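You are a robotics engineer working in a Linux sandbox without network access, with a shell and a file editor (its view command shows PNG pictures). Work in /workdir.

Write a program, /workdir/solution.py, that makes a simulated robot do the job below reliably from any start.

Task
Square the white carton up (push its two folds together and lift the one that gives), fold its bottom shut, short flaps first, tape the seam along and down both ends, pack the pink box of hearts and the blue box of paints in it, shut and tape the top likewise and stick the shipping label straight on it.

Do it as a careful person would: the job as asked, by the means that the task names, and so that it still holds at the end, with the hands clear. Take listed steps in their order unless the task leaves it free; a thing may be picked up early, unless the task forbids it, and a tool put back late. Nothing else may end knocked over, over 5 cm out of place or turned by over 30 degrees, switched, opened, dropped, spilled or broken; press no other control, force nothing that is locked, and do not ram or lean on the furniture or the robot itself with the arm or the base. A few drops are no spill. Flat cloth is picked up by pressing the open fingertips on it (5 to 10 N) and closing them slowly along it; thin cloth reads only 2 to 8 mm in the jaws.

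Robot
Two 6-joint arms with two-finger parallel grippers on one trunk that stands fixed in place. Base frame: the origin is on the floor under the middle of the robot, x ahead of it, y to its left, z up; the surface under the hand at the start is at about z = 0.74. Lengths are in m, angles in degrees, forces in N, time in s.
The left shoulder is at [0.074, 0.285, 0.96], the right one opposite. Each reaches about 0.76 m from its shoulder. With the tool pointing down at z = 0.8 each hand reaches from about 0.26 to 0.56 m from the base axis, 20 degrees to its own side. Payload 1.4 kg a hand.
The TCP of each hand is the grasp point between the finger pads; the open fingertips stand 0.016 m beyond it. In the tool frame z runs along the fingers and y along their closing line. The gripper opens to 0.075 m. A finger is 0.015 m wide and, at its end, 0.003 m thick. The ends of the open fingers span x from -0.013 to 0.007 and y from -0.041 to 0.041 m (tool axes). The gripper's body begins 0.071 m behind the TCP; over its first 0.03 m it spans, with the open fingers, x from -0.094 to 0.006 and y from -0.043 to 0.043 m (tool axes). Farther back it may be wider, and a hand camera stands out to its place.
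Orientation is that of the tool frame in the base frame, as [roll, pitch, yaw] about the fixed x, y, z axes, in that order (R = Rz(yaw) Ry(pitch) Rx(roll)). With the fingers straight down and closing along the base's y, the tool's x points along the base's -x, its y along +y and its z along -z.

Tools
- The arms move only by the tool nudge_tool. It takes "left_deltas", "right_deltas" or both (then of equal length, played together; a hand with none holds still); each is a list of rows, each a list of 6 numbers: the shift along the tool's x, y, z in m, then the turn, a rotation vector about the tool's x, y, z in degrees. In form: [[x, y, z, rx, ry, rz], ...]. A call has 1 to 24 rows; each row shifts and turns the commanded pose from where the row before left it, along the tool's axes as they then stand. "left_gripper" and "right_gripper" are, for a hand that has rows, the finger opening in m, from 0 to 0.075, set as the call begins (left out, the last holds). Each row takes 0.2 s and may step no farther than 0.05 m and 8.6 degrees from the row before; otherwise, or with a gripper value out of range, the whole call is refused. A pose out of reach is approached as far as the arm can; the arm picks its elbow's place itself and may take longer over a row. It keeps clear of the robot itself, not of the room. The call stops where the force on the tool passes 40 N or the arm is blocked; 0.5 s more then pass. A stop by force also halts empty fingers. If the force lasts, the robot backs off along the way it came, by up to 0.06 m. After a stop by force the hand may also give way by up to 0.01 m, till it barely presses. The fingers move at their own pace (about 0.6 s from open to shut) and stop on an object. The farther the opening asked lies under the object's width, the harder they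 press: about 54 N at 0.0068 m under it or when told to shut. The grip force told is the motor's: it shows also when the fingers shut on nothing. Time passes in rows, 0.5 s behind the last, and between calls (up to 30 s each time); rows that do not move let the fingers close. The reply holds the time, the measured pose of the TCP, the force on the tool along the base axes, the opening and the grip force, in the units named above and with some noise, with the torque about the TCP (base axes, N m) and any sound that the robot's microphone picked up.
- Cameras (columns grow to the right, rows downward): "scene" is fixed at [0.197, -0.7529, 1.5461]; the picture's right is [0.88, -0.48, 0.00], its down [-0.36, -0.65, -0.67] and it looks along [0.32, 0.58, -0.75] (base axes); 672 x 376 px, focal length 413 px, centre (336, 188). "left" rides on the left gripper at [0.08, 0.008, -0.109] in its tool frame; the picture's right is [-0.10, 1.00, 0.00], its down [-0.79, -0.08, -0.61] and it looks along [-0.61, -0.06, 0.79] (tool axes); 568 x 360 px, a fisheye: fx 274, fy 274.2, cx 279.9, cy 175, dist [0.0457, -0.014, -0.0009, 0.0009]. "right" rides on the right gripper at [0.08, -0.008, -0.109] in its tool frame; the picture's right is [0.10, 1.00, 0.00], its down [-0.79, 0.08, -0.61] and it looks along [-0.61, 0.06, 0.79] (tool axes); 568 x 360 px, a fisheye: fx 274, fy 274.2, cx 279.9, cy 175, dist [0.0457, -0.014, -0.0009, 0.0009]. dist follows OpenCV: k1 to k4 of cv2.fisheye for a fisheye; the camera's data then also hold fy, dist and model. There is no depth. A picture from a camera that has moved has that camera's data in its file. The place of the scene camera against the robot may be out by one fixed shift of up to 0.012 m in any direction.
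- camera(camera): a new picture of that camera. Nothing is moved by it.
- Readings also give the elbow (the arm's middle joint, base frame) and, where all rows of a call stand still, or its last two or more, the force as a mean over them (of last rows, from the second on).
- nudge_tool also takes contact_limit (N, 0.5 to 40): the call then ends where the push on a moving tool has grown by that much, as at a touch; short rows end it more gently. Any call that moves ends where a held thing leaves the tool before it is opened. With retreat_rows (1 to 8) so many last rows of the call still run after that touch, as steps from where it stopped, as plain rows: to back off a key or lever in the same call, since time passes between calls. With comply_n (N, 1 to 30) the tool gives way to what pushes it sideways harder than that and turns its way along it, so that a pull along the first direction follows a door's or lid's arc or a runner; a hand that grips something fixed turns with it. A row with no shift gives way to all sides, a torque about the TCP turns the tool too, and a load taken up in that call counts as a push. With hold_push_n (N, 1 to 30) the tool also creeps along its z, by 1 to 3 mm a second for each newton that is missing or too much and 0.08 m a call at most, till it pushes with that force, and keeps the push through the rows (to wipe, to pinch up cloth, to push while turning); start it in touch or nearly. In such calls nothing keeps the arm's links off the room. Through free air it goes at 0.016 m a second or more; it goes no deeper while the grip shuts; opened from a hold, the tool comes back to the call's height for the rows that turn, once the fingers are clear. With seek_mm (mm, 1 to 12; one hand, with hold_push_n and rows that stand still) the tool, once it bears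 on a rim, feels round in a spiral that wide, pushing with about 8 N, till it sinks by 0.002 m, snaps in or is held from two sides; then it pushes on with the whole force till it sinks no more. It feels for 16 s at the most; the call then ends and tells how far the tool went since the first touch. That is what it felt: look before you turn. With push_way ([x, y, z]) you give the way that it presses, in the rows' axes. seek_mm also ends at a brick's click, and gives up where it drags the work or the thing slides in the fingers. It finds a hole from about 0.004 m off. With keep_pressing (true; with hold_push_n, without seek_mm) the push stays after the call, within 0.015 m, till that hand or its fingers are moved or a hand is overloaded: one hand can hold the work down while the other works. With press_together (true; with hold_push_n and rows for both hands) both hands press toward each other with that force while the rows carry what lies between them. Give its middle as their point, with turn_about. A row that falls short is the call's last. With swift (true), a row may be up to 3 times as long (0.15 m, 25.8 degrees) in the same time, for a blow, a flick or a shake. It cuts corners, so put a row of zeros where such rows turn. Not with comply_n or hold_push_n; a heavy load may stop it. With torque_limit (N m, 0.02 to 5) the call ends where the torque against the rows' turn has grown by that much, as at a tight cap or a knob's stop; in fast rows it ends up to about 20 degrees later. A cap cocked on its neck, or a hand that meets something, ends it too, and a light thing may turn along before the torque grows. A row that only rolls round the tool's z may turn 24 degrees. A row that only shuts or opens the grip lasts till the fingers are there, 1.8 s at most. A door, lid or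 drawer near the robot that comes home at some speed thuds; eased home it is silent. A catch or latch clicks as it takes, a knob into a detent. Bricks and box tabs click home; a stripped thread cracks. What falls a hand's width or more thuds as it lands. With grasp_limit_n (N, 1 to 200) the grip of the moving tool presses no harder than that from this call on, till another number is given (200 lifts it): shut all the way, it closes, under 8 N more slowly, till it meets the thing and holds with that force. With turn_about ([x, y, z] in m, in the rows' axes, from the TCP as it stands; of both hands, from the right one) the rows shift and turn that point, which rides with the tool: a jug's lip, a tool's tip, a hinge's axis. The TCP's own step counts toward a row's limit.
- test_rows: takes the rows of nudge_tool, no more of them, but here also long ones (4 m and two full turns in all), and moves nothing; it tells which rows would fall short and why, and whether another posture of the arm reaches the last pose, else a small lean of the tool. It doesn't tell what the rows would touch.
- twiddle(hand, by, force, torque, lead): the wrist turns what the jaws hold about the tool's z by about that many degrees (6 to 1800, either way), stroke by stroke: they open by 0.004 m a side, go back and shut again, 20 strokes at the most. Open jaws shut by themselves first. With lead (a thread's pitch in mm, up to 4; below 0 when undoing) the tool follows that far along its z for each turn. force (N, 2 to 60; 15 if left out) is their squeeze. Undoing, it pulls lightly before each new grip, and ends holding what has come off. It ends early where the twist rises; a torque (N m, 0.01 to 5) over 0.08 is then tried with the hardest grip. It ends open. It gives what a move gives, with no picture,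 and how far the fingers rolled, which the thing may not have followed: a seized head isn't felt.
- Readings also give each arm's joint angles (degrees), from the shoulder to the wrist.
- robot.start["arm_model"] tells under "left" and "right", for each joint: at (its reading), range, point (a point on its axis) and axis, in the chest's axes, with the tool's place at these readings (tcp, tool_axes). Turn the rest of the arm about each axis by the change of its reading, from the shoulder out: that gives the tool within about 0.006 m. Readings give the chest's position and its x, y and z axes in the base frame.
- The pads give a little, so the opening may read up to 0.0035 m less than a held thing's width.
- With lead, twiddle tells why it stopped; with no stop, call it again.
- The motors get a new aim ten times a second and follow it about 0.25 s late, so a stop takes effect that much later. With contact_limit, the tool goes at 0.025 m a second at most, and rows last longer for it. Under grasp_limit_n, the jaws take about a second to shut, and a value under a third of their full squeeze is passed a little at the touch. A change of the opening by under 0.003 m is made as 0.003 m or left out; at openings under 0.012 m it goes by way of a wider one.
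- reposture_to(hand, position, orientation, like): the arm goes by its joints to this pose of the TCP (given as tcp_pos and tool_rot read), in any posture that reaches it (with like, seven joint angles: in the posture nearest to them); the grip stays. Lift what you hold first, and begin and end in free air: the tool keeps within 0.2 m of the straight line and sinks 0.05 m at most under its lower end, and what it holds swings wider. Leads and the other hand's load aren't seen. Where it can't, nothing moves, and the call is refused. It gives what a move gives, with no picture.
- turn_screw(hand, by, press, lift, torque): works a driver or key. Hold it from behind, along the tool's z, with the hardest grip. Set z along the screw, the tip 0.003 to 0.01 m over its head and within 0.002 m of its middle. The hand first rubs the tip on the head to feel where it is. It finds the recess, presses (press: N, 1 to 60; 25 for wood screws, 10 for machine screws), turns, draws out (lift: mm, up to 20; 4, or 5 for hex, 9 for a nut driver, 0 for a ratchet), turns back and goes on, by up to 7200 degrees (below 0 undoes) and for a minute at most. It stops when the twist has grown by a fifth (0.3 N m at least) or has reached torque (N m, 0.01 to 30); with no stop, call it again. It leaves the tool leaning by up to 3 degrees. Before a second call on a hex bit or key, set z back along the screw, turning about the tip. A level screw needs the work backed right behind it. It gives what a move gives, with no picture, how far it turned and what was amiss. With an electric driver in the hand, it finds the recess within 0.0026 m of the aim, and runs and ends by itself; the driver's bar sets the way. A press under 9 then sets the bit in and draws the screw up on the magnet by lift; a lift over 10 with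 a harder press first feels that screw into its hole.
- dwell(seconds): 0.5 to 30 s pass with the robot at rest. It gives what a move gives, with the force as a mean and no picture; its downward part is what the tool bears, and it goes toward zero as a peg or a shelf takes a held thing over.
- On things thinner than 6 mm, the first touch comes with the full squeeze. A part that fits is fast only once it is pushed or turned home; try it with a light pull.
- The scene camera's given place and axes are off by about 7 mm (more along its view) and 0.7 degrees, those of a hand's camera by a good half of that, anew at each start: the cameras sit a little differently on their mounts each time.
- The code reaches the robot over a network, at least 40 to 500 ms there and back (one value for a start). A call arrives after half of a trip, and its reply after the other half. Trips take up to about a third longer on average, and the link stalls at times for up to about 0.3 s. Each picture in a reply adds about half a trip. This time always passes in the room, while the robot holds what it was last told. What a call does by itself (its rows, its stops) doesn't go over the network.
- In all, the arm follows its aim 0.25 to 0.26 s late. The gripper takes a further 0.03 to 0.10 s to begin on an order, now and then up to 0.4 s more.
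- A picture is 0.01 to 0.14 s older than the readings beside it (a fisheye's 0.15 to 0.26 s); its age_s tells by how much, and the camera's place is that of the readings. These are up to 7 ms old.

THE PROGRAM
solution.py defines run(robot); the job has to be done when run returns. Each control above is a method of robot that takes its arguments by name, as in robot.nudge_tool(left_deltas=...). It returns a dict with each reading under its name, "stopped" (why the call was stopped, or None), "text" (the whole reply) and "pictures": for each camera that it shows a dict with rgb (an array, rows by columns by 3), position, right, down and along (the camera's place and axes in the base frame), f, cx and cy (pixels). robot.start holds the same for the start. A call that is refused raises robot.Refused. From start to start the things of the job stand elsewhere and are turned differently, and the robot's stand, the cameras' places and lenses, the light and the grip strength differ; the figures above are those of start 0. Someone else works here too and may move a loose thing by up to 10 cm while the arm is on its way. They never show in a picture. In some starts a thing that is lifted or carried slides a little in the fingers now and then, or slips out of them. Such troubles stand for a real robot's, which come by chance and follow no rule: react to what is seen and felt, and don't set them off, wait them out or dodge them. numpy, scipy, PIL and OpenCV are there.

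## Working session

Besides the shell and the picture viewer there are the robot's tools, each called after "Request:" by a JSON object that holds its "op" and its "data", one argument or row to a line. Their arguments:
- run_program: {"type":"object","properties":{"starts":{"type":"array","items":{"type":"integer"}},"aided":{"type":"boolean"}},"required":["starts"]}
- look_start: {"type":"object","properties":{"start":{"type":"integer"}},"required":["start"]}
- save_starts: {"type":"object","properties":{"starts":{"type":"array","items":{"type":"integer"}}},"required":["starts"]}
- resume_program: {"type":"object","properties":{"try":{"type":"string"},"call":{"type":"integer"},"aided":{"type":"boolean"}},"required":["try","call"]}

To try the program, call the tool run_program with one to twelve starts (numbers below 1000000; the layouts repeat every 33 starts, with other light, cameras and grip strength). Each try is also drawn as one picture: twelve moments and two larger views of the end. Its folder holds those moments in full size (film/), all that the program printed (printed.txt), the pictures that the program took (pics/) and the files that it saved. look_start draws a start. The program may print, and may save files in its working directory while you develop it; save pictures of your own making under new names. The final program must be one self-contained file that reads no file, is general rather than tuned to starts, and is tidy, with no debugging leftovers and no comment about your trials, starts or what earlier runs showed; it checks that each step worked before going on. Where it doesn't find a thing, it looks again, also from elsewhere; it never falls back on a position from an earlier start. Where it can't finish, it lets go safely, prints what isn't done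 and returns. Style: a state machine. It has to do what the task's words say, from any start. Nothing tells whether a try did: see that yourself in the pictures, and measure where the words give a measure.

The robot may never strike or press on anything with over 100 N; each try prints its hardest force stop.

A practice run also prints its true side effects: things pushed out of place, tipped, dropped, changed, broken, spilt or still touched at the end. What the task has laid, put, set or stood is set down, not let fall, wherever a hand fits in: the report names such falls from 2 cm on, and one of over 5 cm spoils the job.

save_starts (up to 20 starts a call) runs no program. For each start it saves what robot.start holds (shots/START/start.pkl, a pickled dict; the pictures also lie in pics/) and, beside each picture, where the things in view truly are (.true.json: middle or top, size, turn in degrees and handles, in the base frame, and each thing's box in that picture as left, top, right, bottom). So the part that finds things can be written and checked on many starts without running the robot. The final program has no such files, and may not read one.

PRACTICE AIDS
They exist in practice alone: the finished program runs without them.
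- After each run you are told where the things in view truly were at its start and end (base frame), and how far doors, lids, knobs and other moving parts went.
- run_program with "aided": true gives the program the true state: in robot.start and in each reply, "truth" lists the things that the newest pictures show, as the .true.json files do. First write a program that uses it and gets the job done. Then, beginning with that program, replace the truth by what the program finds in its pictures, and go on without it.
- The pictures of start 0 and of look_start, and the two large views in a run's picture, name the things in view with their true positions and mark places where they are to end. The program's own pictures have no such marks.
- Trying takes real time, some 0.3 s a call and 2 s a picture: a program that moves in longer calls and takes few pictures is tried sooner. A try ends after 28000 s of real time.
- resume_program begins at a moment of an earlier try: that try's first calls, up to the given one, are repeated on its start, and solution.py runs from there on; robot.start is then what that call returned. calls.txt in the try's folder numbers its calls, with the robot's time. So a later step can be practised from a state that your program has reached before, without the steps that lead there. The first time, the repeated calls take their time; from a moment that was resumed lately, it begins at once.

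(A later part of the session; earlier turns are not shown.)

```bash
cd /workdir && cat src/c_vision.py src/d_fitting.py
```

```text
# ---------------------------------------------------------------- pictures and calibration

def camera_axes(picture):
    return frame(vec(*picture['along']), vec(*picture['right']))


class View:
    """A picture, its camera, and the spheres of the arms that may hide things in it."""

    def __init__(self, camera, picture, arms):
        self.camera, self.rgb, self.arms = camera, np.ascontiguousarray(picture['rgb']), arms
        self.position, self.axes = vec(*picture['position']), camera_axes(picture)
        self.focal = vec(picture['f'], picture.get('fy', picture['f']))
        self.centre = vec(picture['cx'], picture['cy'])
        self.lens = np.r_[picture['dist'][::-1], 1] if picture.get('model') == 'fisheye' else None
        self.size = vec(*self.rgb.shape[1::-1])
        self.read = self.q = None
        self.free = self.free_pixels()

    def palest(self):
        colours = np.float32(cv2.GaussianBlur(self.rgb, (0, 0), 1.5)[self.free > 0][::7]) + 6
        colours = colours[colours.max(1) < 256]
        colours = colours[colours.min(1) >= np.percentile(colours.min(1), 93)]
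        return np.median(colours / colours[:, 1:2], 0)

    def balance(self, gains):
        self.rgb = np.clip(self.rgb * gains, 0, 255).astype(np.uint8)

    def project(self, points):
        local = (points - self.position) @ self.axes
        if self.lens is None:
            return self.centre + self.focal * local[..., :2] / np.maximum(local[..., 2:], 1e-3)
        radius = np.maximum(norm(local[..., :2]), 1e-9)
        angle = np.minimum(np.arctan2(radius, local[..., 2]), 1.5)
        return self.centre + self.focal * local[..., :2] * (angle * np.polyval(self.lens, angle ** 2) / radius)[..., None]

    def local_rays(self, pixels):
        flat = (pixels - self.centre) / self.focal
        if self.lens is None:
            return unit(np.concatenate([flat, np.ones_like(flat[..., :1])], -1))
        radius = angle = norm(flat)[..., None]
        for _ in range(6):
            angle = radius / np.polyval(self.lens, angle ** 2)
        return np.concatenate([unit(flat) * np.sin(angle), np.cos(angle)], -1)

    def on_plane(self, pixels, z):
        rays = self.local_rays(pixels) @ self.axes.T
        return self.position + rays * (z - self.position[2]) / np.minimum(rays[..., 2:], -1e-3)

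    def coarse_rays(self):
        return self.local_rays(np.stack(np.meshgrid(*(np.arange(1.5, side, 4) for side in self.size)), -1))

    def mask(self, coarse):
        return cv2.resize(coarse.astype(np.uint8), self.rgb.shape[1::-1], interpolation=cv2.INTER_NEAREST)

    def behind(self, faces, point=None):
        """This view without the pixels in which faces stand, or stand nearer than a point."""
        rays, view = self.coarse_rays() @ self.axes.T, copy(self)
        depths = meets(faces, self.position, rays.reshape(-1, 3)).reshape(rays.shape[:2])
        view.free = self.free & self.mask(np.isinf(depths) if point is None else depths > norm(point - self.position))
        return view

    def free_pixels(self):
        """A mask of the pixels that show neither the arms nor the rim of the lens."""
        rays = self.coarse_rays()
        middles = (self.arms[:, :3] - self.position) @ self.axes
        apart = norm(middles) > 0.045
        middles, radii = middles[apart], self.arms[apart, 3] + 0.002 + 0.006 * (norm(middles[apart]) > 0.25)
        along = rays @ middles.T
        hidden = ((along > 0) & (norm(middles) ** 2 - along ** 2 < radii ** 2)).any(-1)
        if self.lens is not None:
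            hidden |= rays[..., 2] < cos(60)
        return self.mask(~hidden)

    def sample(self, image, pixels):
        """Values of an image of this view at pixels of any shape; 0 outside of it."""
        flat = pixels.reshape(-1, 2).astype(np.float32)
        padded = np.pad(flat, ((0, -len(flat) % 256), (0, 0))).reshape(-1, 256, 2)
        values = cv2.remap(image, padded, None, cv2.INTER_LINEAR).reshape(-1, *image.shape[2:])
        return values[:len(flat)].reshape(*pixels.shape[:-1], *image.shape[2:])

    def shows(self, points):
        return self.sample(self.free, self.project(points)) > 0


def table_grid(z, step):
    return np.stack([*np.meshgrid(np.arange(0.1, 0.9, step), np.arange(-0.8, 0.6, step)), ], -1) @ [X, Y] + z * Z


def features(view):
    """Pixels and descriptors of marks, found in the picture as it is and as seen from straight above."""
    sift = cv2.SIFT_create(900, contrastThreshold=0.012, enable_precise_upscale=True)
    grey = cv2.cvtColor(view.rgb, cv2.COLOR_RGB2GRAY)
    wood = cv2.blur(likeness(view, 'wood'), (9, 9))
    grid = table_grid(TABLE, 0.0015)[::-1]
    pixels, distance = view.project(grid), norm(grid - view.position)
    sharp = distance ** 2 < 0.004 * view.focal[0] * (view.position[2] - TABLE)
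    found = []
    for image, mask, lookup in ((grey, view.free, None),
                                (view.sample(grey, pixels), view.sample(view.free, pixels) * sharp, pixels)):
        keys, descriptors = sift.detectAndCompute(image, cv2.erode(mask.astype(np.uint8), np.ones((7, 7))))
        if len(keys) < 2:
            found.append(None)
            continue
        spots = np.float32([key.pt for key in keys])
        if lookup is not None:
            spots = cv2.remap(np.float32(lookup), spots[None], None, cv2.INTER_LINEAR)[0]
        found.append((view.local_rays(spots), np.sqrt(descriptors / descriptors.sum(1, keepdims=True)),
                      view.sample(wood, spots) > 0.7))
    return found


def matched_rays(views):
    """For each mark seen in two views: their numbers, the two rays in the cameras' axes, and whether it is wood."""
    marks, matches = [features(view) for view in views], []
    for i, j in combinations(range(len(views)), 2):
        for first, second in zip(marks[i], marks[j]):
            if not first or not second or norm(views[i].position - views[j].position) < 0.04:
                continue
            unlike = 1 - first[1] @ second[1].T
            best, (least, runner_up) = unlike.argmin(1), np.partition(unlike, 1, axis=1)[:, :2].T
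            good = (unlike.argmin(0)[best] == np.arange(len(best))) & (least < 0.55 * runner_up) & (least < 0.1)
            matches.append(np.c_[np.tile([i, j], (len(best), 1)), first[0], second[0][best],
                                 first[2] & second[2][best]][good])
    matches = np.vstack(matches)
    return matches[:, :2].astype(int), matches[:, 2:8].reshape(-1, 2, 3), matches[:, 8] > 0


def ray_misses(origins, rays):
    """The angle by which two rays miss each other, and how it changes as either camera shifts and turns."""
    (a, b), base = rays, origins[1] - origins[0]
    across_a, across_b, normal = np.cross(base, a), np.cross(base, b), np.cross(a, b)
    scale = np.hypot(norm(across_a), norm(across_b))[:, None]
    miss = (normal * base).sum(1, keepdims=True) / scale
    by_shift = normal / scale - miss * (np.cross(a, across_a) + np.cross(b, across_b)) / scale ** 2
    return miss[:, 0], np.array([np.c_[-by_shift, np.cross(across_b, a) / scale],
                                 np.c_[by_shift, np.cross(b, across_a) / scale]])


def table_misses(origins, rays):
    """Likewise the angle by which two rays meet above or below the table."""
    steep = np.minimum(rays[..., 2:], -0.05)
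    depths = (TABLE - origins[..., 2:]) / steep
    hits, along = origins + depths * rays, unit((rays[0] / steep[0] - rays[1] / steep[1]) * LEVEL)
    by_shift = along - Z * (rays * along).sum(-1, keepdims=True) / steep
    slopes = np.concatenate([by_shift, depths * np.cross(rays, by_shift)], -1)
    scale = np.hypot(*norm(slopes[..., 3:]))
    return ((hits[0] - hits[1]) * along).sum(1) / scale, slopes * vec(1, -1)[:, None, None] / scale[:, None]


# What is unknown of an arm: six joint offsets, the shift and turn of its camera, and those of its base.
ARM_DOUBT = vec(1.2, 0.6, 0.6, 3, 3, 3, 0.004, 0.004, 0.004, 0.4, 0.4, 0.4, 0.008, 0.003, 0.003, 0.25, 0.8, 0.05)
SCENE_DOUBT, VIEW_DOUBT = np.repeat([0.01, 0.7], 3), np.repeat([0.0004, 0.08], 3)


def apply_calibration(rig, views, given_scene, state):
    """Poses the arms and views as a state says; gives the change of each view's pose by each of its numbers."""
    rig.scene_pose = given_scene[0] + state[36:39], turn(state[39:42]) @ given_scene[1]
    for arm, part in zip(rig.arms.values(), state[:36].reshape(2, 18)):
        arm.offset = part[:6].copy()
        arm.mount = arm.given_mount[0] + part[6:9], turn(part[9:12]) @ arm.given_mount[1]
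        arm.base = part[12:15] + shoulder(arm.side) - turn(part[15:]) @ shoulder(arm.side), turn(part[15:])
    chain, plain = np.zeros((len(views), 6, len(state))), np.diag(np.repeat([1, np.radians(1)], 3))
    for k, view in enumerate(views):
        rig.place(view)
        if view.camera == 'scene':
            chain[k, :, 36:42] = plain
        else:
            side, first = SIDES[view.camera], 18 * (view.camera == 'right')
            by_base = plain.copy()
            by_base[:3, 3:] = np.radians(np.cross(np.eye(3), view.position - shoulder(side))).T
            chain[k, :, first:first + 18] = np.c_[np.radians(jacobian(side, view.q, view.position)),
                                                  np.kron(np.eye(2), forward(side, view.q)[1]) @ plain, by_base]
        own = slice(42 + 6 * k, 48 + 6 * k)
        chain[k, :, own] = plain
        view.position, view.axes = view.position + state[own][:3], turn(state[own][3:]) @ view.axes
    return chain.reshape(-1, len(state))


def calibrate(rig, views):
    """Finds the arms' errors and the cameras' true poses by making all rays to the same marks meet.

    Marks in the wood are held to the table's plane. Gives the marks as points in space.
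    """
    pairs, local, wood = matched_rays(views)
    scene = next(view for view in views if view.camera == 'scene')
    given_scene, rows = (scene.position, scene.axes), np.arange(len(pairs))
    doubt = np.r_[ARM_DOUBT, ARM_DOUBT, SCENE_DOUBT, np.tile(VIEW_DOUBT, len(views))]
    state = np.zeros(len(doubt))
    for tolerance in [*np.geomspace(0.05, 0.0015, 16), *[0.0015] * 4]:
        chain = apply_calibration(rig, views, given_scene, state)
        origins = np.array([view.position for view in views])[pairs.T]
        rays = np.einsum('nkij,nkj->kni', np.array([view.axes for view in views])[pairs], local)
        apart, off_table = ray_misses(origins, rays), table_misses(origins, rays)
        curvature, gradient = np.diag(doubt ** -2), state / doubt ** 2
        for (miss, by_pose), share in ((apart, 1), (off_table, wood / (1 + (apart[0] / tolerance) ** 2))):
            weight = 0.5 * share / tolerance / (1 + (miss / tolerance) ** 2)
            slopes = np.zeros((len(pairs), len(views), 6))
            slopes[rows, pairs.T] = by_pose * weight[:, None]
            slopes = slopes.reshape(len(pairs), -1)
            curvature += chain.T @ (slopes.T @ slopes) @ chain
            gradient += chain.T @ (slopes.T @ (miss * weight))
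        state -= np.linalg.solve(curvature, gradient)
    good = np.abs(apart[0]) < 0.002
    support = np.bincount(pairs[good].ravel(), minlength=len(views))
    for camera in ('left', 'right', 'scene'):
        if np.median([n for n, view in zip(support, views) if view.camera == camera]) < 25:
            raise Setback(f'the {camera} camera could not be calibrated')
    for arm in rig.arms.values():
        arm.locate()
        arm.aim = arm.here()
    normal = np.cross(*rays)
    depth = (np.cross(origins[1] - origins[0], rays[1]) * normal).sum(1) / np.maximum(norm(normal) ** 2, 1e-9)
    return (origins[0] + depth[:, None] * rays[0])[good & (norm(normal) > 0.2) & (depth > 0.05)]


# ---------------------------------------------------------------- fitting shapes to pictures

# For each colour, mixes of red, green and blue of which one is higher on the thing than round it.
CONTRAST = {'white': [(-0.6, 0, 1.2)], 'red': [(0.6, -1.2, 0.6)], 'blue': [(-0.6, 0, 0.6)],
            'red and grey': [(0.6, -1.2, 0.6), (-0.6, 0, 1.2)], 'card': [(-0.6, 0, 1.2), (0.2, 0.3, 0), (-0.15, -0.2, 0)]}
WELL_SEEN, PLAINLY_SEEN = 0.6, 0.7


def likeness(view, colour):
    """How much each pixel looks like a colour, from 0 to 1."""
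    red, green, blue = np.moveaxis(cv2.GaussianBlur(view.rgb.astype(np.float32), (0, 0), 0.7) + 6, -1, 0)
    warm, cool = np.log(red / green), np.log(blue / green)

    def over(value, limit, width):
        return np.clip((value - limit) / width + 0.5, 0, 1)

    grey = over(0.15, np.maximum(np.abs(warm), np.abs(cool)), 0.08) * over(0.2, warm - cool, 0.1)
    rosy = over(warm + cool, 0.22, 0.15) * over(warm, 0.1, 0.1) * over(red, 60, 20)
    sky = over(cool - warm, 0.5, 0.2) * over(blue, 60, 20)
    return {'white': grey * over(green, 95, 30), 'red': rosy, 'blue': sky,
            'tape': over(warm - cool, 0.95, 0.3) * over(-0.3, cool, 0.2),
            'dark': over(100, np.maximum(red, green), 30) * over(0.3, np.abs(warm - cool), 0.2),
            'wood': over(warm - cool, 0.24, 0.1) * over(-0.1, cool, 0.08) * over(warm, 0.03, 0.06)}[colour]


def fused(views, image, points):
    """The mean of an image of each view at points, over the views that show them, and the weight of that mean."""
    total, weight = np.zeros((2, *points.shape[:-1]), np.float32)
    for view in views:
        pixels = view.project(points)
        shown = view.sample(view.free, pixels) * np.float32(unit(view.position - points)[..., 2] ** 2)
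        total += shown * view.sample(image(view), pixels)
        weight += shown
    return total / np.maximum(weight, 1e-3), weight


def search(views, layers, reach, allowed, bearings=range(0, 180, 5)):
    """The place (x, y, bearing) on the table where all layers of a pattern show best.

    A layer is a colour, a height, and a function that tells where (along, across) the colour is to be (above 0)
    and not to be (below 0).
    """
    step = 0.003
    grid, rim = table_grid(0, step), int(reach / step)
    rows, columns = np.nonzero(allowed(grid))
    grid = grid[max(rows.min() - rim, 0):rows.max() + rim, max(columns.min() - rim, 0):columns.max() + rim]
    barred = ~allowed(grid)
    seen = [fused(views, lambda view: likeness(view, colour), grid + z * Z) for colour, z, _ in layers]
    offsets = step * np.arange(-rim, rim + 1)
    patch, best = np.stack(np.meshgrid(offsets, offsets), -1), (-np.inf, None)
    for bearing in bearings:
        along, across = np.moveaxis(patch @ turn(Z, bearing)[:2, :2], -1, 0)
        score = 1
        for (share, weight), (_, _, pattern) in zip(seen, layers):
            sign = np.sign(np.float32(pattern(along, across)))
            kernel = sign / np.float32(np.where(sign > 0, (sign > 0).sum(), max((sign < 0).sum(), 1)))
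            image = 0.3 + (share - 0.3) * np.minimum(weight * 5, 1)
            score = score * np.maximum(cv2.filter2D(image, -1, kernel), 0)
        score[barred] = -1
        if score.max() > best[0]:
            best = score.max(), vec(*grid.reshape(-1, 3)[score.argmax(), :2], bearing)
    return best[1]


def within(along, across, length, width):
    return (np.abs(along) < length / 2) & (np.abs(across) < width / 2)


def rectangle(length, width, rim=0.016):
    return lambda along, across: (2.0 * within(along, across, length, width)
                                  - within(along, across, length + 2 * rim, width + 2 * rim))


def quad(middle, half_side, rise):
    return [middle - half_side, middle + half_side, middle + half_side + rise, middle - half_side + rise]


def box_faces(low, high):
    corners = np.array(list(product(*zip(low, high))), float)
    return corners[[[0, 1, 3, 2], [4, 5, 7, 6], [0, 1, 5, 4], [2, 3, 7, 6], [0, 2, 6, 4], [1, 3, 7, 5]]]


def disc_faces(middle, radius):
    rim = middle + radius * np.array([heading(angle) for angle in range(0, 390, 15)])
    return np.array([[middle, *rim[k:k + 3]] for k in range(0, 24, 2)])


def posed(faces, place):
    return faces @ turn(Z, place[2]).T + at_height(place, 0)


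def meets(faces, origin, rays):
    """How far along each ray the first of some four-cornered faces is met."""
    sides = np.roll(faces, -1, 1) - faces
    normals = unit(np.cross(faces[:, 2] - faces[:, 0], faces[:, 3] - faces[:, 1]))
    inward = np.cross(normals[:, None], sides)
    with np.errstate(divide='ignore', invalid='ignore'):
        depth = ((faces[:, 0] - origin) * normals).sum(1) / (rays @ normals.T)
        depths_inside = ((origin - faces) * inward).sum(-1) + depth[..., None] * np.einsum('nc,fkc->nfk', rays, inward)
    return np.where((depths_inside >= -1e-9).all(-1) & (depth > 0), depth, np.inf).min(1)


def edge_points(faces, counts):
    edge = np.repeat(np.arange(len(counts)), counts)
    share = (np.arange(len(edge)) - np.repeat(np.cumsum(counts) - counts, counts) + 0.5) / counts[edge]
    starts, ends = faces.reshape(-1, 3)[edge], np.roll(faces, -1, 1).reshape(-1, 3)[edge]
    return starts + (ends - starts) * share[:, None], unit(ends - starts)


def outline_evidence(shape, state, spread, views, colour, reach):
    """Across each point of a shape's outline: how strong an edge shows, and how the state moves the point."""
    faces = shape(state)
    counts = np.ceil(norm(np.roll(faces, -1, 1) - faces).ravel() / 0.008).astype(int)
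    points, tangents = edge_points(faces, counts)
    moved = np.array([(edge_points(shape(state + 0.01 * change), counts)[0] - points) * 100
                      for change in np.diag(spread)])
    offsets = np.linspace(-reach, reach, 49)
    strengths, slopes = [], []
    for view in views:
        rays = points - view.position
        inward = unit(np.cross(rays, tangents))
        ahead, behind = (np.isfinite(meets(faces, view.position, unit(rays + side * inward)))
                         for side in (0.0015, -0.0015))
        inward[behind] *= -1
        use = (ahead != behind) & view.shows(points) & view.shows(points - 0.004 * inward)
        if not use.any():
            continue
        span = np.maximum(reach / 20, 1.2 * norm(rays[use]) / view.focal[0])[:, None]
        image = cv2.GaussianBlur(np.float32(view.rgb), (0, 0), 0.7)
        inner, outer = (view.project(points[use, None] + inward[use, None] * (offsets + side * span)[..., None])
                        for side in (1, -1))
        change = view.sample(image, inner) - view.sample(image, outer)
        rise = np.maximum((change @ np.float32(CONTRAST[colour]).T).max(-1) - 3, 0)
        rise *= view.sample(view.free, inner) * view.sample(view.free, outer)
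        strengths.append(rise / (rise + 20))
        slopes.append((moved[:, use] * inward[use]).sum(-1).T)
    if not strengths:
        return np.zeros((0, len(offsets)), np.float32), np.zeros((0, len(state)))
    return np.float32(np.vstack(strengths)), np.vstack(slopes)


@dataclass
class Fit:
    """A shape's state, the share of its outline that shows there, and the doubt that is left in each number."""
    state: np.ndarray
    support: float
    doubt: np.ndarray


def fit(shape, guess, spread, views, colour):
    """Moves a shape, a function from a state to faces, until its outline lies on the pictures' edges."""
    random = np.random.default_rng(0)
    state, spread = vec(*guess), vec(*spread)
    for reach in (0.036, 0.018, 0.008, 0.005):
        strength, slopes = outline_evidence(shape, state, spread, views, colour, reach)
        if len(strength) < 12:
            return Fit(state, 0.0, spread)
        smooth = cv2.GaussianBlur(strength, (0, 1), 2.0 if reach > 0.01 else 3.0)
        rows, steps = np.arange(len(smooth)), slopes * 24 / reach
        covariance = np.linalg.inv(steps.T @ steps / len(steps) / 8 ** 2 + np.eye(len(state)))
        change = np.zeros(len(state))
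        for _ in range(9):
            tries = random.multivariate_normal(change, covariance, 300, method='eigh')
            tries[0] = change
            places = np.clip(24 + tries @ steps.T, 0, 47.99)
            cells, part = places.astype(int), places % 1
            score = (smooth[rows, cells] * (1 - part) + smooth[rows, cells + 1] * part).sum(1)
            score -= 0.5 * norm(tries + (state - guess) / spread) ** 2
            elite = tries[np.argsort(-score)[:25]]
            change, covariance = elite[:5].mean(0), 0.25 * covariance + 0.75 * np.atleast_2d(np.cov(elite.T))
        state = state + change * spread
    found = cv2.dilate(strength, np.ones((1, 15)))[rows, np.clip(24 + steps @ change, 0, 48).astype(int)] > 0.35
    information = slopes[found].T @ slopes[found] / 0.004 ** 2 + np.eye(len(state))
    return Fit(state, found.mean(), spread * np.sqrt(np.diag(np.linalg.inv(information))))


def best_fit(shape, guesses, *arguments):
    return max((fit(shape, guess, *arguments) for guess in guesses if guess is not None), key=lambda each: each.support)
```

```bash
cd /workdir && cat src/j_closing.py; cat rs; cat ed.py; cat build.sh
```

```text
# ---------------------------------------------------------------- folding and taping

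class Folding:
    """Folds the upper flaps in. The walls give more easily than the flaps, so a hand always steadies them."""

    def __init__(self, scene):
        self.scene, self.rig = scene, scene.rig
        self.left, self.right = self.rig.left, self.rig.right

    @staticmethod
    def pad(R, way, gap):
        """The tip of the finger whose pad faces along a way."""
        return TIP - np.sign(way @ R[:, 1]) * gap / 2 * Y

    def push_flap(self, arm, hinge, way, R):
        """Folds a short flap with a finger's pad, while the other hand bears against the push."""
        at, other = self.pad(R, way, 0.06), self.rig.other(arm)
        hold = other.aim

        def both(angle):
            push = 4.5 * min(1, 0.3 + angle / 30) * (cos(angle) * way - sin(angle) * Z)
            return {arm.name: Aim(hinge + 0.05 * (sin(angle) * way + cos(angle) * Z), R, at, push),
                    other.name: hold.pushing(hold.force - 3 * np.clip(min(angle / 15, 1.2 * cos(angle)), 0, 1) * way)}

        self.rig.move(**{arm.name: Aim(hinge - 0.02 * way + 0.052 * Z, R, at)}, jaws={arm.name: 0.06})
        for angles in np.array_split(np.linspace(0, 112, 13), 3):
            self.rig.move(**in_step(*map(both, angles)), gain=0.3)
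        end = arm.here(at)
        self.rig.move(**{arm.name: [end.by(0.02 * Z), replace(end, p=at_height(end.p, hinge[2] + 0.06))],
                         other.name: hold}, free=True)

    @staticmethod
    def end_hinges(carton):
        """The hinges of the short flaps, each with the way the hand is turned there."""
        forward = tool(carton.state[2] + 90, 20)
        return [(carton.at(side * (HALF_LENGTH - CARD / 2), 0, -0.004), R)
                for side, R in ((-1, turn(carton.v, -22) @ forward), (1, forward @ turn(Y, -8)))]

    def hover(self, carton):
        (left_hinge, left_R), (right_hinge, right_R) = self.end_hinges(carton)
        self.rig.travel(Aim(left_hinge + 0.095 * Z - 0.02 * carton.u, left_R, self.pad(left_R, carton.u, 0.06)),
                        Aim(right_hinge + 0.095 * Z, right_R), jaws=dict.fromkeys(SIDES, 0.06))

    def short_flaps(self, carton):
        rig, u = self.rig, carton.u
        (left_hinge, left_R), (right_hinge, right_R) = self.end_hinges(carton)
        pinch = Aim(right_hinge + 0.035 * Z, right_R)
        self.hover(carton)
        rig.move(right=pinch, times=2)
        rig.grip(right=0)
        rig.move(right=pinch.pushing(-3 * Z), gain=0)
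        self.push_flap(self.left, left_hinge, u, left_R)
        stop = Aim(left_hinge - 0.004 * u - 0.015 * Z, left_R)
        rig.move(left=[stop.by(0.065 * Z - 0.036 * u), stop.by(-0.021 * u)], jaws={'left': 0}, free=True)
        rig.move(left=stop)
        rig.move(right=pinch.by(0.01 * Z), gain=0, jaws={'right': 0.06}, still=4)
        self.push_flap(self.right, right_hinge, -u, right_R)
        rig.move([stop.by(0.005 * Z - 0.026 * u), stop.by(0.075 * Z - 0.046 * u)], pinch.by(0.055 * Z + 0.04 * u),
                 free=True)

    @staticmethod
    def straddle(carton, name, roll, gap, inset=0.014, up=0.0, press=0.0):
        """Jaws round the end of a long flap, the inner finger on the short flap. Rolling them folds the long one."""
        side, tilt = SIDES[name], 68
        roll = max(roll, 15) if name == 'right' else roll
        level = tool(azimuth(side * carton.u) + 0.15 * roll * (name == 'left'), tilt)
        at = vec(0.007, -np.sign(side * carton.v @ level[:, 1]) * gap / 2, 0.016 - 0.035 / sin(tilt))
        return Aim(carton.at(-side * LENGTH / 2, side * (0.071 - inset), up - 0.002 + 0.008 * sin(roll)),
                   level @ turn(Z, roll), at, -press * Z, Z if press > 3 else None)

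    def long_flaps(self, carton):
        """Folds both long flaps so far that they hold the short ones down when they have sprung back.

        That twists the carton on the table a little; gives how it is to be expected.
        """
        rig = self.rig

        def both(*arguments, **options):
            return [self.straddle(carton, name, *arguments, **options) for name in SIDES]

        above = both(0, 0.05, 0.025, 0.045)
        rig.travel(*(aim.back(0.02).by(0.055 * Z) for aim in above), jaws=dict.fromkeys(SIDES, 0.05))
        rig.move(*(aim.back(0.02).by(0.045 * Z) for aim in above))
        rig.move(*above)
        rig.move(*both(0, 0.05, 0.025, press=3), gain=0.3)
        rig.move(*both(0, 0.05, 0.025, press=7), gain=0.5)
        rig.move(*both(0, 0.022, press=7), jaws=dict.fromkeys(SIDES, 0.022), gain=0.5)
        for roll, gap, inset in ((20, 0.022, 0.014), (40, 0.028, 0.017), (58, 0.032, 0.018), (74, 0.032, 0.021),
                                 (86, 0.026, 0.029)):
            rig.move(*both(roll, gap, inset, press=8), gain=0.4, jaws=dict.fromkeys(SIDES, gap))
        for arm in rig.arms.values():
            arm.trim = np.zeros(6)
        rig.move(*both(60, 0.046, 0.03, 0.008), jaws=dict.fromkeys(SIDES, 0.046), gain=0.3)
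        rig.move(*([aim.back(0.055), aim.back(0.06).by(0.05 * Z)] for aim in both(52, 0.046, 0.028, 0.008)), free=True)
        return replace(carton, state=np.r_[carton.state[:4] + vec(0, 0, 5, 0), HALF_IN])

    @staticmethod
    def behind_flap(carton, name, angle, out=0.0):
        """Shut fingertips on the outside of a long flap that stands at an angle."""
        side = SIDES[name]
        way = side * carton.v
        outward = sin(angle) * Z - cos(angle) * way
        hinge = carton.at(-side * 0.03 * (max(angle, 40) - 30) / 60, -side * WIDTH / 2)
        return Aim(hinge + 0.052 * (sin(angle) * way + cos(angle) * Z) + (0.005 + out) * outward,
                   tool(azimuth(side * carton.u), 52), force=-(out == 0) * min(angle / 12, 6) * outward)

    def press_long_flaps(self, carton):
        """Each hand pushes a long flap right down, against the push of the other, so that both stay nearly shut."""
        rig, start = self.rig, min(carton.flaps[2:].min(), 40)

        def both(angle, out=0.0, up=0.0):
            return {name: arm.eased(self.behind_flap(carton, name, angle, out).by(up * Z), 14)
                    for name, arm in rig.arms.items()}

        rig.travel(**both(start, 0.016, 0.035), jaws=dict.fromkeys(SIDES, 0))
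        rig.move(**both(start, 0.012))
        for angles in np.array_split(np.linspace(start, 92, 12), 4):
            rig.move(**in_step(*map(both, angles)), gain=0.3, step=0.015)
        rig.move(**in_step(both(70, 0.006), both(45, 0.012), both(45, 0.05)), free=True)

    def clasp(self, carton):
        """The left fingertips straddle both long flaps and press them shut."""
        rig = self.rig

        def hold(up, press=0.0):
            across = carton.slot.mean() * min(up / 0.06, 1)
            return Aim(carton.at(-0.024, across, up), tool(carton.state[2], 45), force=-press * Z)

        rig.travel(right=rest('right').by(-0.1 * Y))
        rig.travel(left=hold(0.095), jaws={'left': OPEN})
        rig.move(left=hold(0.07), times=2)
        rig.move(left=hold(0.03, 3), gain=0.2)
        for up, press, gap in ((0.02, 6, 0.06), (0.008, 9, 0.044)):
            rig.move(left=hold(up, press), jaws={'left': gap}, gain=0)
        rig.move(left=hold(0.005).pushing(-14 * Z, Z), gain=0, times=2)
        if self.left.point()[2] > carton.rim[2] + 0.02:
            raise Setback('the long flaps do not go down')

    def unclasp(self):
        self.rig.move(left=self.left.here().by(0.09 * Z), jaws={'left': OPEN}, free=True)


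ROLLER_RADIUS, TAPE_DOWN = 0.013, 0.054
ROLLER_AT_WALL = HALF_LENGTH + ROLLER_RADIUS
LEAST_TAPE = vec(0.034, 0.18, 0.034)


class Taping:
    """Runs the gun's roller up the right wall, along the seam and down the left wall of the shut carton.

    The arms cross at the left wall. A choice says how: the slant of the grip, the gun's last pitch,
    and the place (along, across) and turn (bearing, tilt, roll) of the left fingertips that hold the carton down.
    """

    def __init__(self, scene, choice):
        self.rig, self.carton = scene.rig, scene.carton
        self.left, self.right = self.rig.left, self.rig.right
        self.slant, self.pitch = choice[:2]
        self.hold = Aim(self.carton.at(*choice[2:4], 0.003), tool(self.carton.state[2] + choice[4], *choice[5:]))
        self.grip = gun_grasp(ZERO, self.slant, True).R

    @classmethod
    def planned(cls, scene):
        choice, _ = refine(lambda trial: -cls(scene, trial).leeway(), vec(0, 82, 0.02, -0.03, 30, 26, -60),
                           vec(-12, 76, -0.02, -0.045, -10, 10, -90), vec(18, 85, 0.05, 0.01, 80, 31, 0), scene.rig.random)
        return cls(scene, choice)

    def leeway(self):
        """How well the joints keep in their range and the arms clear of all else; 1 is enough."""
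        left, right, wall = self.left, self.right, ROLLER_AT_WALL
        alone = [self.roller(*pose) for pose in ((wall + 0.02, -0.06, -15), (0.06, 0.015, -12), (-0.06, 0.015, 40),
                                                 (-0.14, -0.05, 26))]
        crossed = [self.roller(-0.1, 0.012, self.pitch, (-1, -6)), self.roller(-wall - 0.004, -0.016, self.pitch),
                   self.roller(0.008 - wall, -TAPE_DOWN, self.pitch, (5, -1.5))]
        rights, lefts = ([arm.angles(aim) for aim in aims] for arm, aims in ((right, crossed), (left, [self.hold])))
        rights += [right.motor_angles(q, aim) + right.offset for q, aim in zip(rights, crossed)]
        lefts += [left.motor_angles(lefts[0], self.hold.pushing(-13 * Z)) + left.offset]
        taper = right.as_read(np.array(rights), 0.022)
        gun = np.array([placed(GRIPS['gun'].load.spheres, aim.tcp, aim.R @ self.grip.T) for aim in crossed])
        terms = vec(right.margin(*alone, *crossed) / 4, left.margin(self.hold) / 4,
                    (sphere_gap(left.as_read(np.array(lefts), 0)[:, None], taper).min() + 0.004) / 0.012,
                    sphere_gap(left.spheres(lefts[0], 0), gun).min() / 0.012,
                    (self.rig.room(taper, ['carton', 'gun']).min() + 0.022) / 0.012,
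                    (self.rig.room(gun, ['carton', 'gun']).min() + 0.005) / 0.008)
        return -np.log(np.exp(-2 * terms).sum()) / 2

    def roller(self, along, up, pitch, push=(0, 0), soft=None):
        """The roller's middle by the carton's rim. The gun points down, pitched toward the right."""
        u = self.carton.u
        gun = frame(-self.carton.v, sin(pitch) * u - cos(pitch) * Z)
        return Aim(self.carton.at(along, 0, up), gun @ self.grip, GUN_ROLLER @ self.grip, push[0] * u + push[1] * Z, soft)

    def roll(self, *arguments, gain=0.5, **options):
        """Moves the roller slowly; tells where it has got to, along the seam and above the rim."""
        self.rig.move(right=self.roller(*arguments, **options), gain=gain, step=0.008, angle=4)
        return np.array([self.carton.u, Z]) @ (self.right.point(self.right.aim.at) - self.carton.rim)

    def up_right_wall(self):
        """The roller is already rising as it meets the wall, since rolling back would cut the tape."""
        u, wall = self.carton.u, ROLLER_AT_WALL
        self.rig.travel(right=self.roller(wall + 0.055, -0.04, -15))
        for out, below in ((0.025, 0.014), (0.02, 0.012), (0.012, 0.006)):
            self.roll(wall + out, -TAPE_DOWN - below, -15)
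        self.roll(wall, -TAPE_DOWN + 0.004, -15, (-5, 0), gain=0.2)
        for up in (-0.032, -0.014):
            along, _ = self.roll(wall, up, -15, (-5, 0), u, gain=0.3)
        self.roll(along, -0.008, -15, (-1.5, 0), gain=0.3)
        if not any(self.roll(along, 0.018, -15, (0, 1), gain=0.7)[1] > 0.014 for _ in range(4)):
            raise Setback('the roller does not get over the rim')
        self.roll(along - 0.02, 0.018, -15, (-1, 0))
        self.roll(along - 0.025, 0.015, -15, (0, -8), gain=0.3)
        self.roll(0.06, 0.015, -12, (-1.5, -10), Z)

    def along_seam(self):
        here = self.left.here()
        self.rig.move(left=[here.by(0.02 * Z), here.by(0.04 * Z - 0.15 * self.carton.u)], free=True)
        self.rig.travel(left=aside('left'), jaws={'left': 0})
        for along, pitch in ((0.03, -5), (-0.005, 5), (-0.035, 20), (-0.06, 40), (-0.078, 60), (-0.086, self.pitch)):
            self.roll(along, 0.015, pitch, (-1.5, -10 if pitch < 50 else -7), Z)

    def down_left_wall(self):
        rig, hold, pitch, wall, u = self.rig, self.hold, self.pitch, ROLLER_AT_WALL, self.carton.u
        rig.travel(left=hold.by(0.03 * Z))
        rig.move(left=hold.by(0.012 * Z))
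        rig.move(left=hold.pushing(-5 * Z), gain=0)
        rig.move(left=self.left.here().pushing(-2 * u - 13 * Z), gain=0)
        top = (self.right.point(self.right.aim.at) - self.carton.rim)[2]
        for goal in np.arange(-0.094, -0.14, -0.006):
            along, up = self.roll(goal, top, pitch, (-1, -5), gain=0)
            if up < top - 0.005:
                break
        if not any(self.roll(min(along, -wall), -0.016, pitch, (0, -0.5), gain=0.4)[1] < -0.009 for _ in range(4)):
            raise Setback('the roller does not get over the rim')
        for goal, push in ((-0.022, 3), (-0.028, 5), (-0.04, 5), (-0.05, 5), (-TAPE_DOWN, 5)):
            along, up = self.roll(-wall, goal, pitch, (push, -1.5), u, gain=0.3)
            if up > goal + 0.02:
                raise Setback('the roller does not get down the wall')
        self.roll(along, up, pitch, (0, -1), gain=0)
        rig.move(left=hold.by(0.03 * Z), free=True)
        rig.travel(left=aside('left'))
        return along

    def cut(self, along):
        """Pitches the blade against the tape, then takes the gun away."""
        self.rig.heard = ''
        self.rig.move(right=[self.roller(along - 0.004, -TAPE_DOWN, pitch) for pitch in (60, 45, 30)], free=True)
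        for out, up in ((0.02, -0.05), (0.02, 0.06), (0.05, 0.11)):
            if up < 0.1 or 'snap' not in self.rig.heard:
                self.rig.move(right=self.roller(along - out, up, 26), free=True)
        if 'snap' not in self.rig.heard:
            raise Setback('the tape is not cut')

    def lay(self):
        self.up_right_wall()
        self.along_seam()
        self.cut(self.down_left_wall())
#!/bin/bash
# ./rs run call [extra go() arguments]
cat > solution.py <<F
import sys; sys.path.insert(0,'/workdir')
from ${M:-dev} import *
def run(robot): go(robot,${1:+resume=('$1',$2),}$3)
F
def sub(f,a,b,n=1):
    f='/workdir/src/'+[x for x in __import__('os').listdir('/workdir/src') if x.startswith(f)][0];s=open(f).read();assert s.count(a)>=1,(f,a);open(f,'w').write(s.replace(a,b) if n==0 else s.replace(a,b,n))
def put(f,name,text):
    "replaces the function or method of that name"
    import re
    f='/workdir/src/'+[x for x in __import__('os').listdir('/workdir/src') if x.startswith(f)][0];L=open(f).read().split('\n')
    i=[k for k,l in enumerate(L) if re.match(r'\s*(def|class) '+name+r'[(:]',l)];assert len(i)==1,(name,i);i=i[0];ind=len(L[i])-len(L[i].lstrip());j=i+1
    while j<len(L) and (not L[j].strip() or len(L[j])-len(L[j].lstrip())>ind): j+=1
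    while not L[j-1].strip(): j-=1
    new=text.strip('\n').split('\n') if text else []
    if not new:
        while j<len(L) and not L[j].strip(): j+=1
    open(f,'w').write('\n'.join(L[:i]+new+L[j:]))
#!/bin/bash
cd /workdir && cat src/[a-z]_*.py > prog.py && python3 -c "import prog"
```

```bash
cd /workdir && cat t54.py; python3 t54.py $(ls runs | grep '^106_') 2>&1 | cut -c1-220
```

```text
"true lateral offset of the roller from the seam, from the logs"
from dev import *
import re,glob
def nums(s): return vec(*map(float,re.findall(r'-?\d+',s)))
for run in sys.argv[1:]:
    L=open(f'runs/{run}/log.txt').read().split('\n');T=None
    for l in L:
        m=re.match(r'== #(\d+) \S+ (\S+)',l)
        if m:
            if T and out: print(run[4:],n,T.carton.stance[:2],'slant %.0f'%T.slant,*out)
            T=None
            if m[2]=='tape': n=int(m[1]);T=load(run,n)[0].taping;out=[];k={'up':0,'al':0}
        m=re.search(r' (up|al)\w+/roll:\d+ r e\[(.*?)\].* H\[(.*?)\]\[(.*?)\].*\|(\S+ \S+ \S+) y(\S+)',l)
        if T and m:
            i=k[m[1]];k[m[1]]+=1
            pose={('up',3):(ROLLER_AT_WALL,-0.05,-15),('up',5):(ROLLER_AT_WALL,-0.014,-15),('up',9):(0.06,0.015,-12),('al',1):(-0.005,0.015,5),('al',3):(-0.06,0.015,40),('al',5):(-0.086,0.015,T.pitch)}.get((m[1],i))
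            if pose:
                a=T.roller(*pose);p=a.tcp+nums(m[2])/1e3;c,h=(p+a.R@nums(m[j])/1e3 for j in (3,4));v=heading(float(m[6])+90);mid=nums(m[5])/1e3-0.072*v*np.sign((nums(m[5])/1e3-T.carton.rim)@v)
                lc,lh=(c-mid)@v,(h-mid)@v;out.append('%4.0f/%3.0f'%((lh+(lc-lh)*2.44)*1e3,lh*1e3))
start66 299 bo slant 1   -4/ -8   -3/ -7   -6/-11   -3/ -5   -3/  0   -2/  4
start66 543 up slant -6   13/ -3   13/ -3    8/ -3   12/  1   12/  3   14/  5
start69 289 bo slant 7    1/ -2   -1/ -4    2/  4    0/  1    1/  4    4/  8
start69 516 up slant -0    9/  7    6/  4    8/  9    3/  7    3/  6    5/  9
start70 348 bo slant 10   -2/-10   -4/ -8   -4/ -8   -3/ -6   -1/ -4   -2/ -3
start70 576 up slant -4    2/ -4   -1/ -7   -1/ -4    2/  1   -1/  2    2/  6
start71 246 bo slant 10   -2/ -7   -2/ -7    2/  2    0/  2    3/  7    6/ 11
start71 595 up slant -2    7/  1    3/ -1    4/  3    2/  1    1/  0    3/  1
start72 299 bo slant 5    1/ -4    1/ -4   -4/ -5   -6/ -2   -1/  3    3/  9
start72 670 up slant -4    7/  4    7/  4    2/ -1   -1/ -2   -2/  1    1/  1
start73 358 bo slant 9   -2/ -9   -4/ -7   -0/  1   -2/ -2    2/  5    2/  8
start73 589 up slant 1    9/  8    7/  5    2/  4    0/  3    0/  4    1/  6
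start74 236 bo slant 12   -4/ -6   -3/ -7   -5/ -1   -5/ -2   -5/  0   -2/  1
start74 463 up slant 1   19/  3   19/  1   18/  7   14/  4   16/  7   19/ 12
start74 692 up slant 0    3/  2    6/  2    1/  2    1/  4    1/  3    2/  5
start75 298 bo slant 8   -2/ -8    2/ -6   -3/ -3   -4/ -2    1/ -1   -2/ -0
start75 530 up slant 1    5/ -3    5/ -3   -8/ -9  -10/ -9  -12/ -8  -10/ -5
start76 231 bo slant 12   -3/ -7   -2/ -9   -4/ -3   -3/ -0    2/  5    1/  6
start76 457 up slant 2   17/ 11    6/ -1    3/  2   -1/  1    2/  4    4/  4
start77 232 bo slant 12    1/ -3    2/ -2    0/  2    1/  1    2/  1    4/  4
start77 461 up slant 2    0/ -5   -2/ -7   -4/ -4    0/ -0   -2/  3    3/  6
start78 305 bo slant 10  -10/-13   -6/-14   -4/ -6   -6/ -4   -3/  1    1/  4
```

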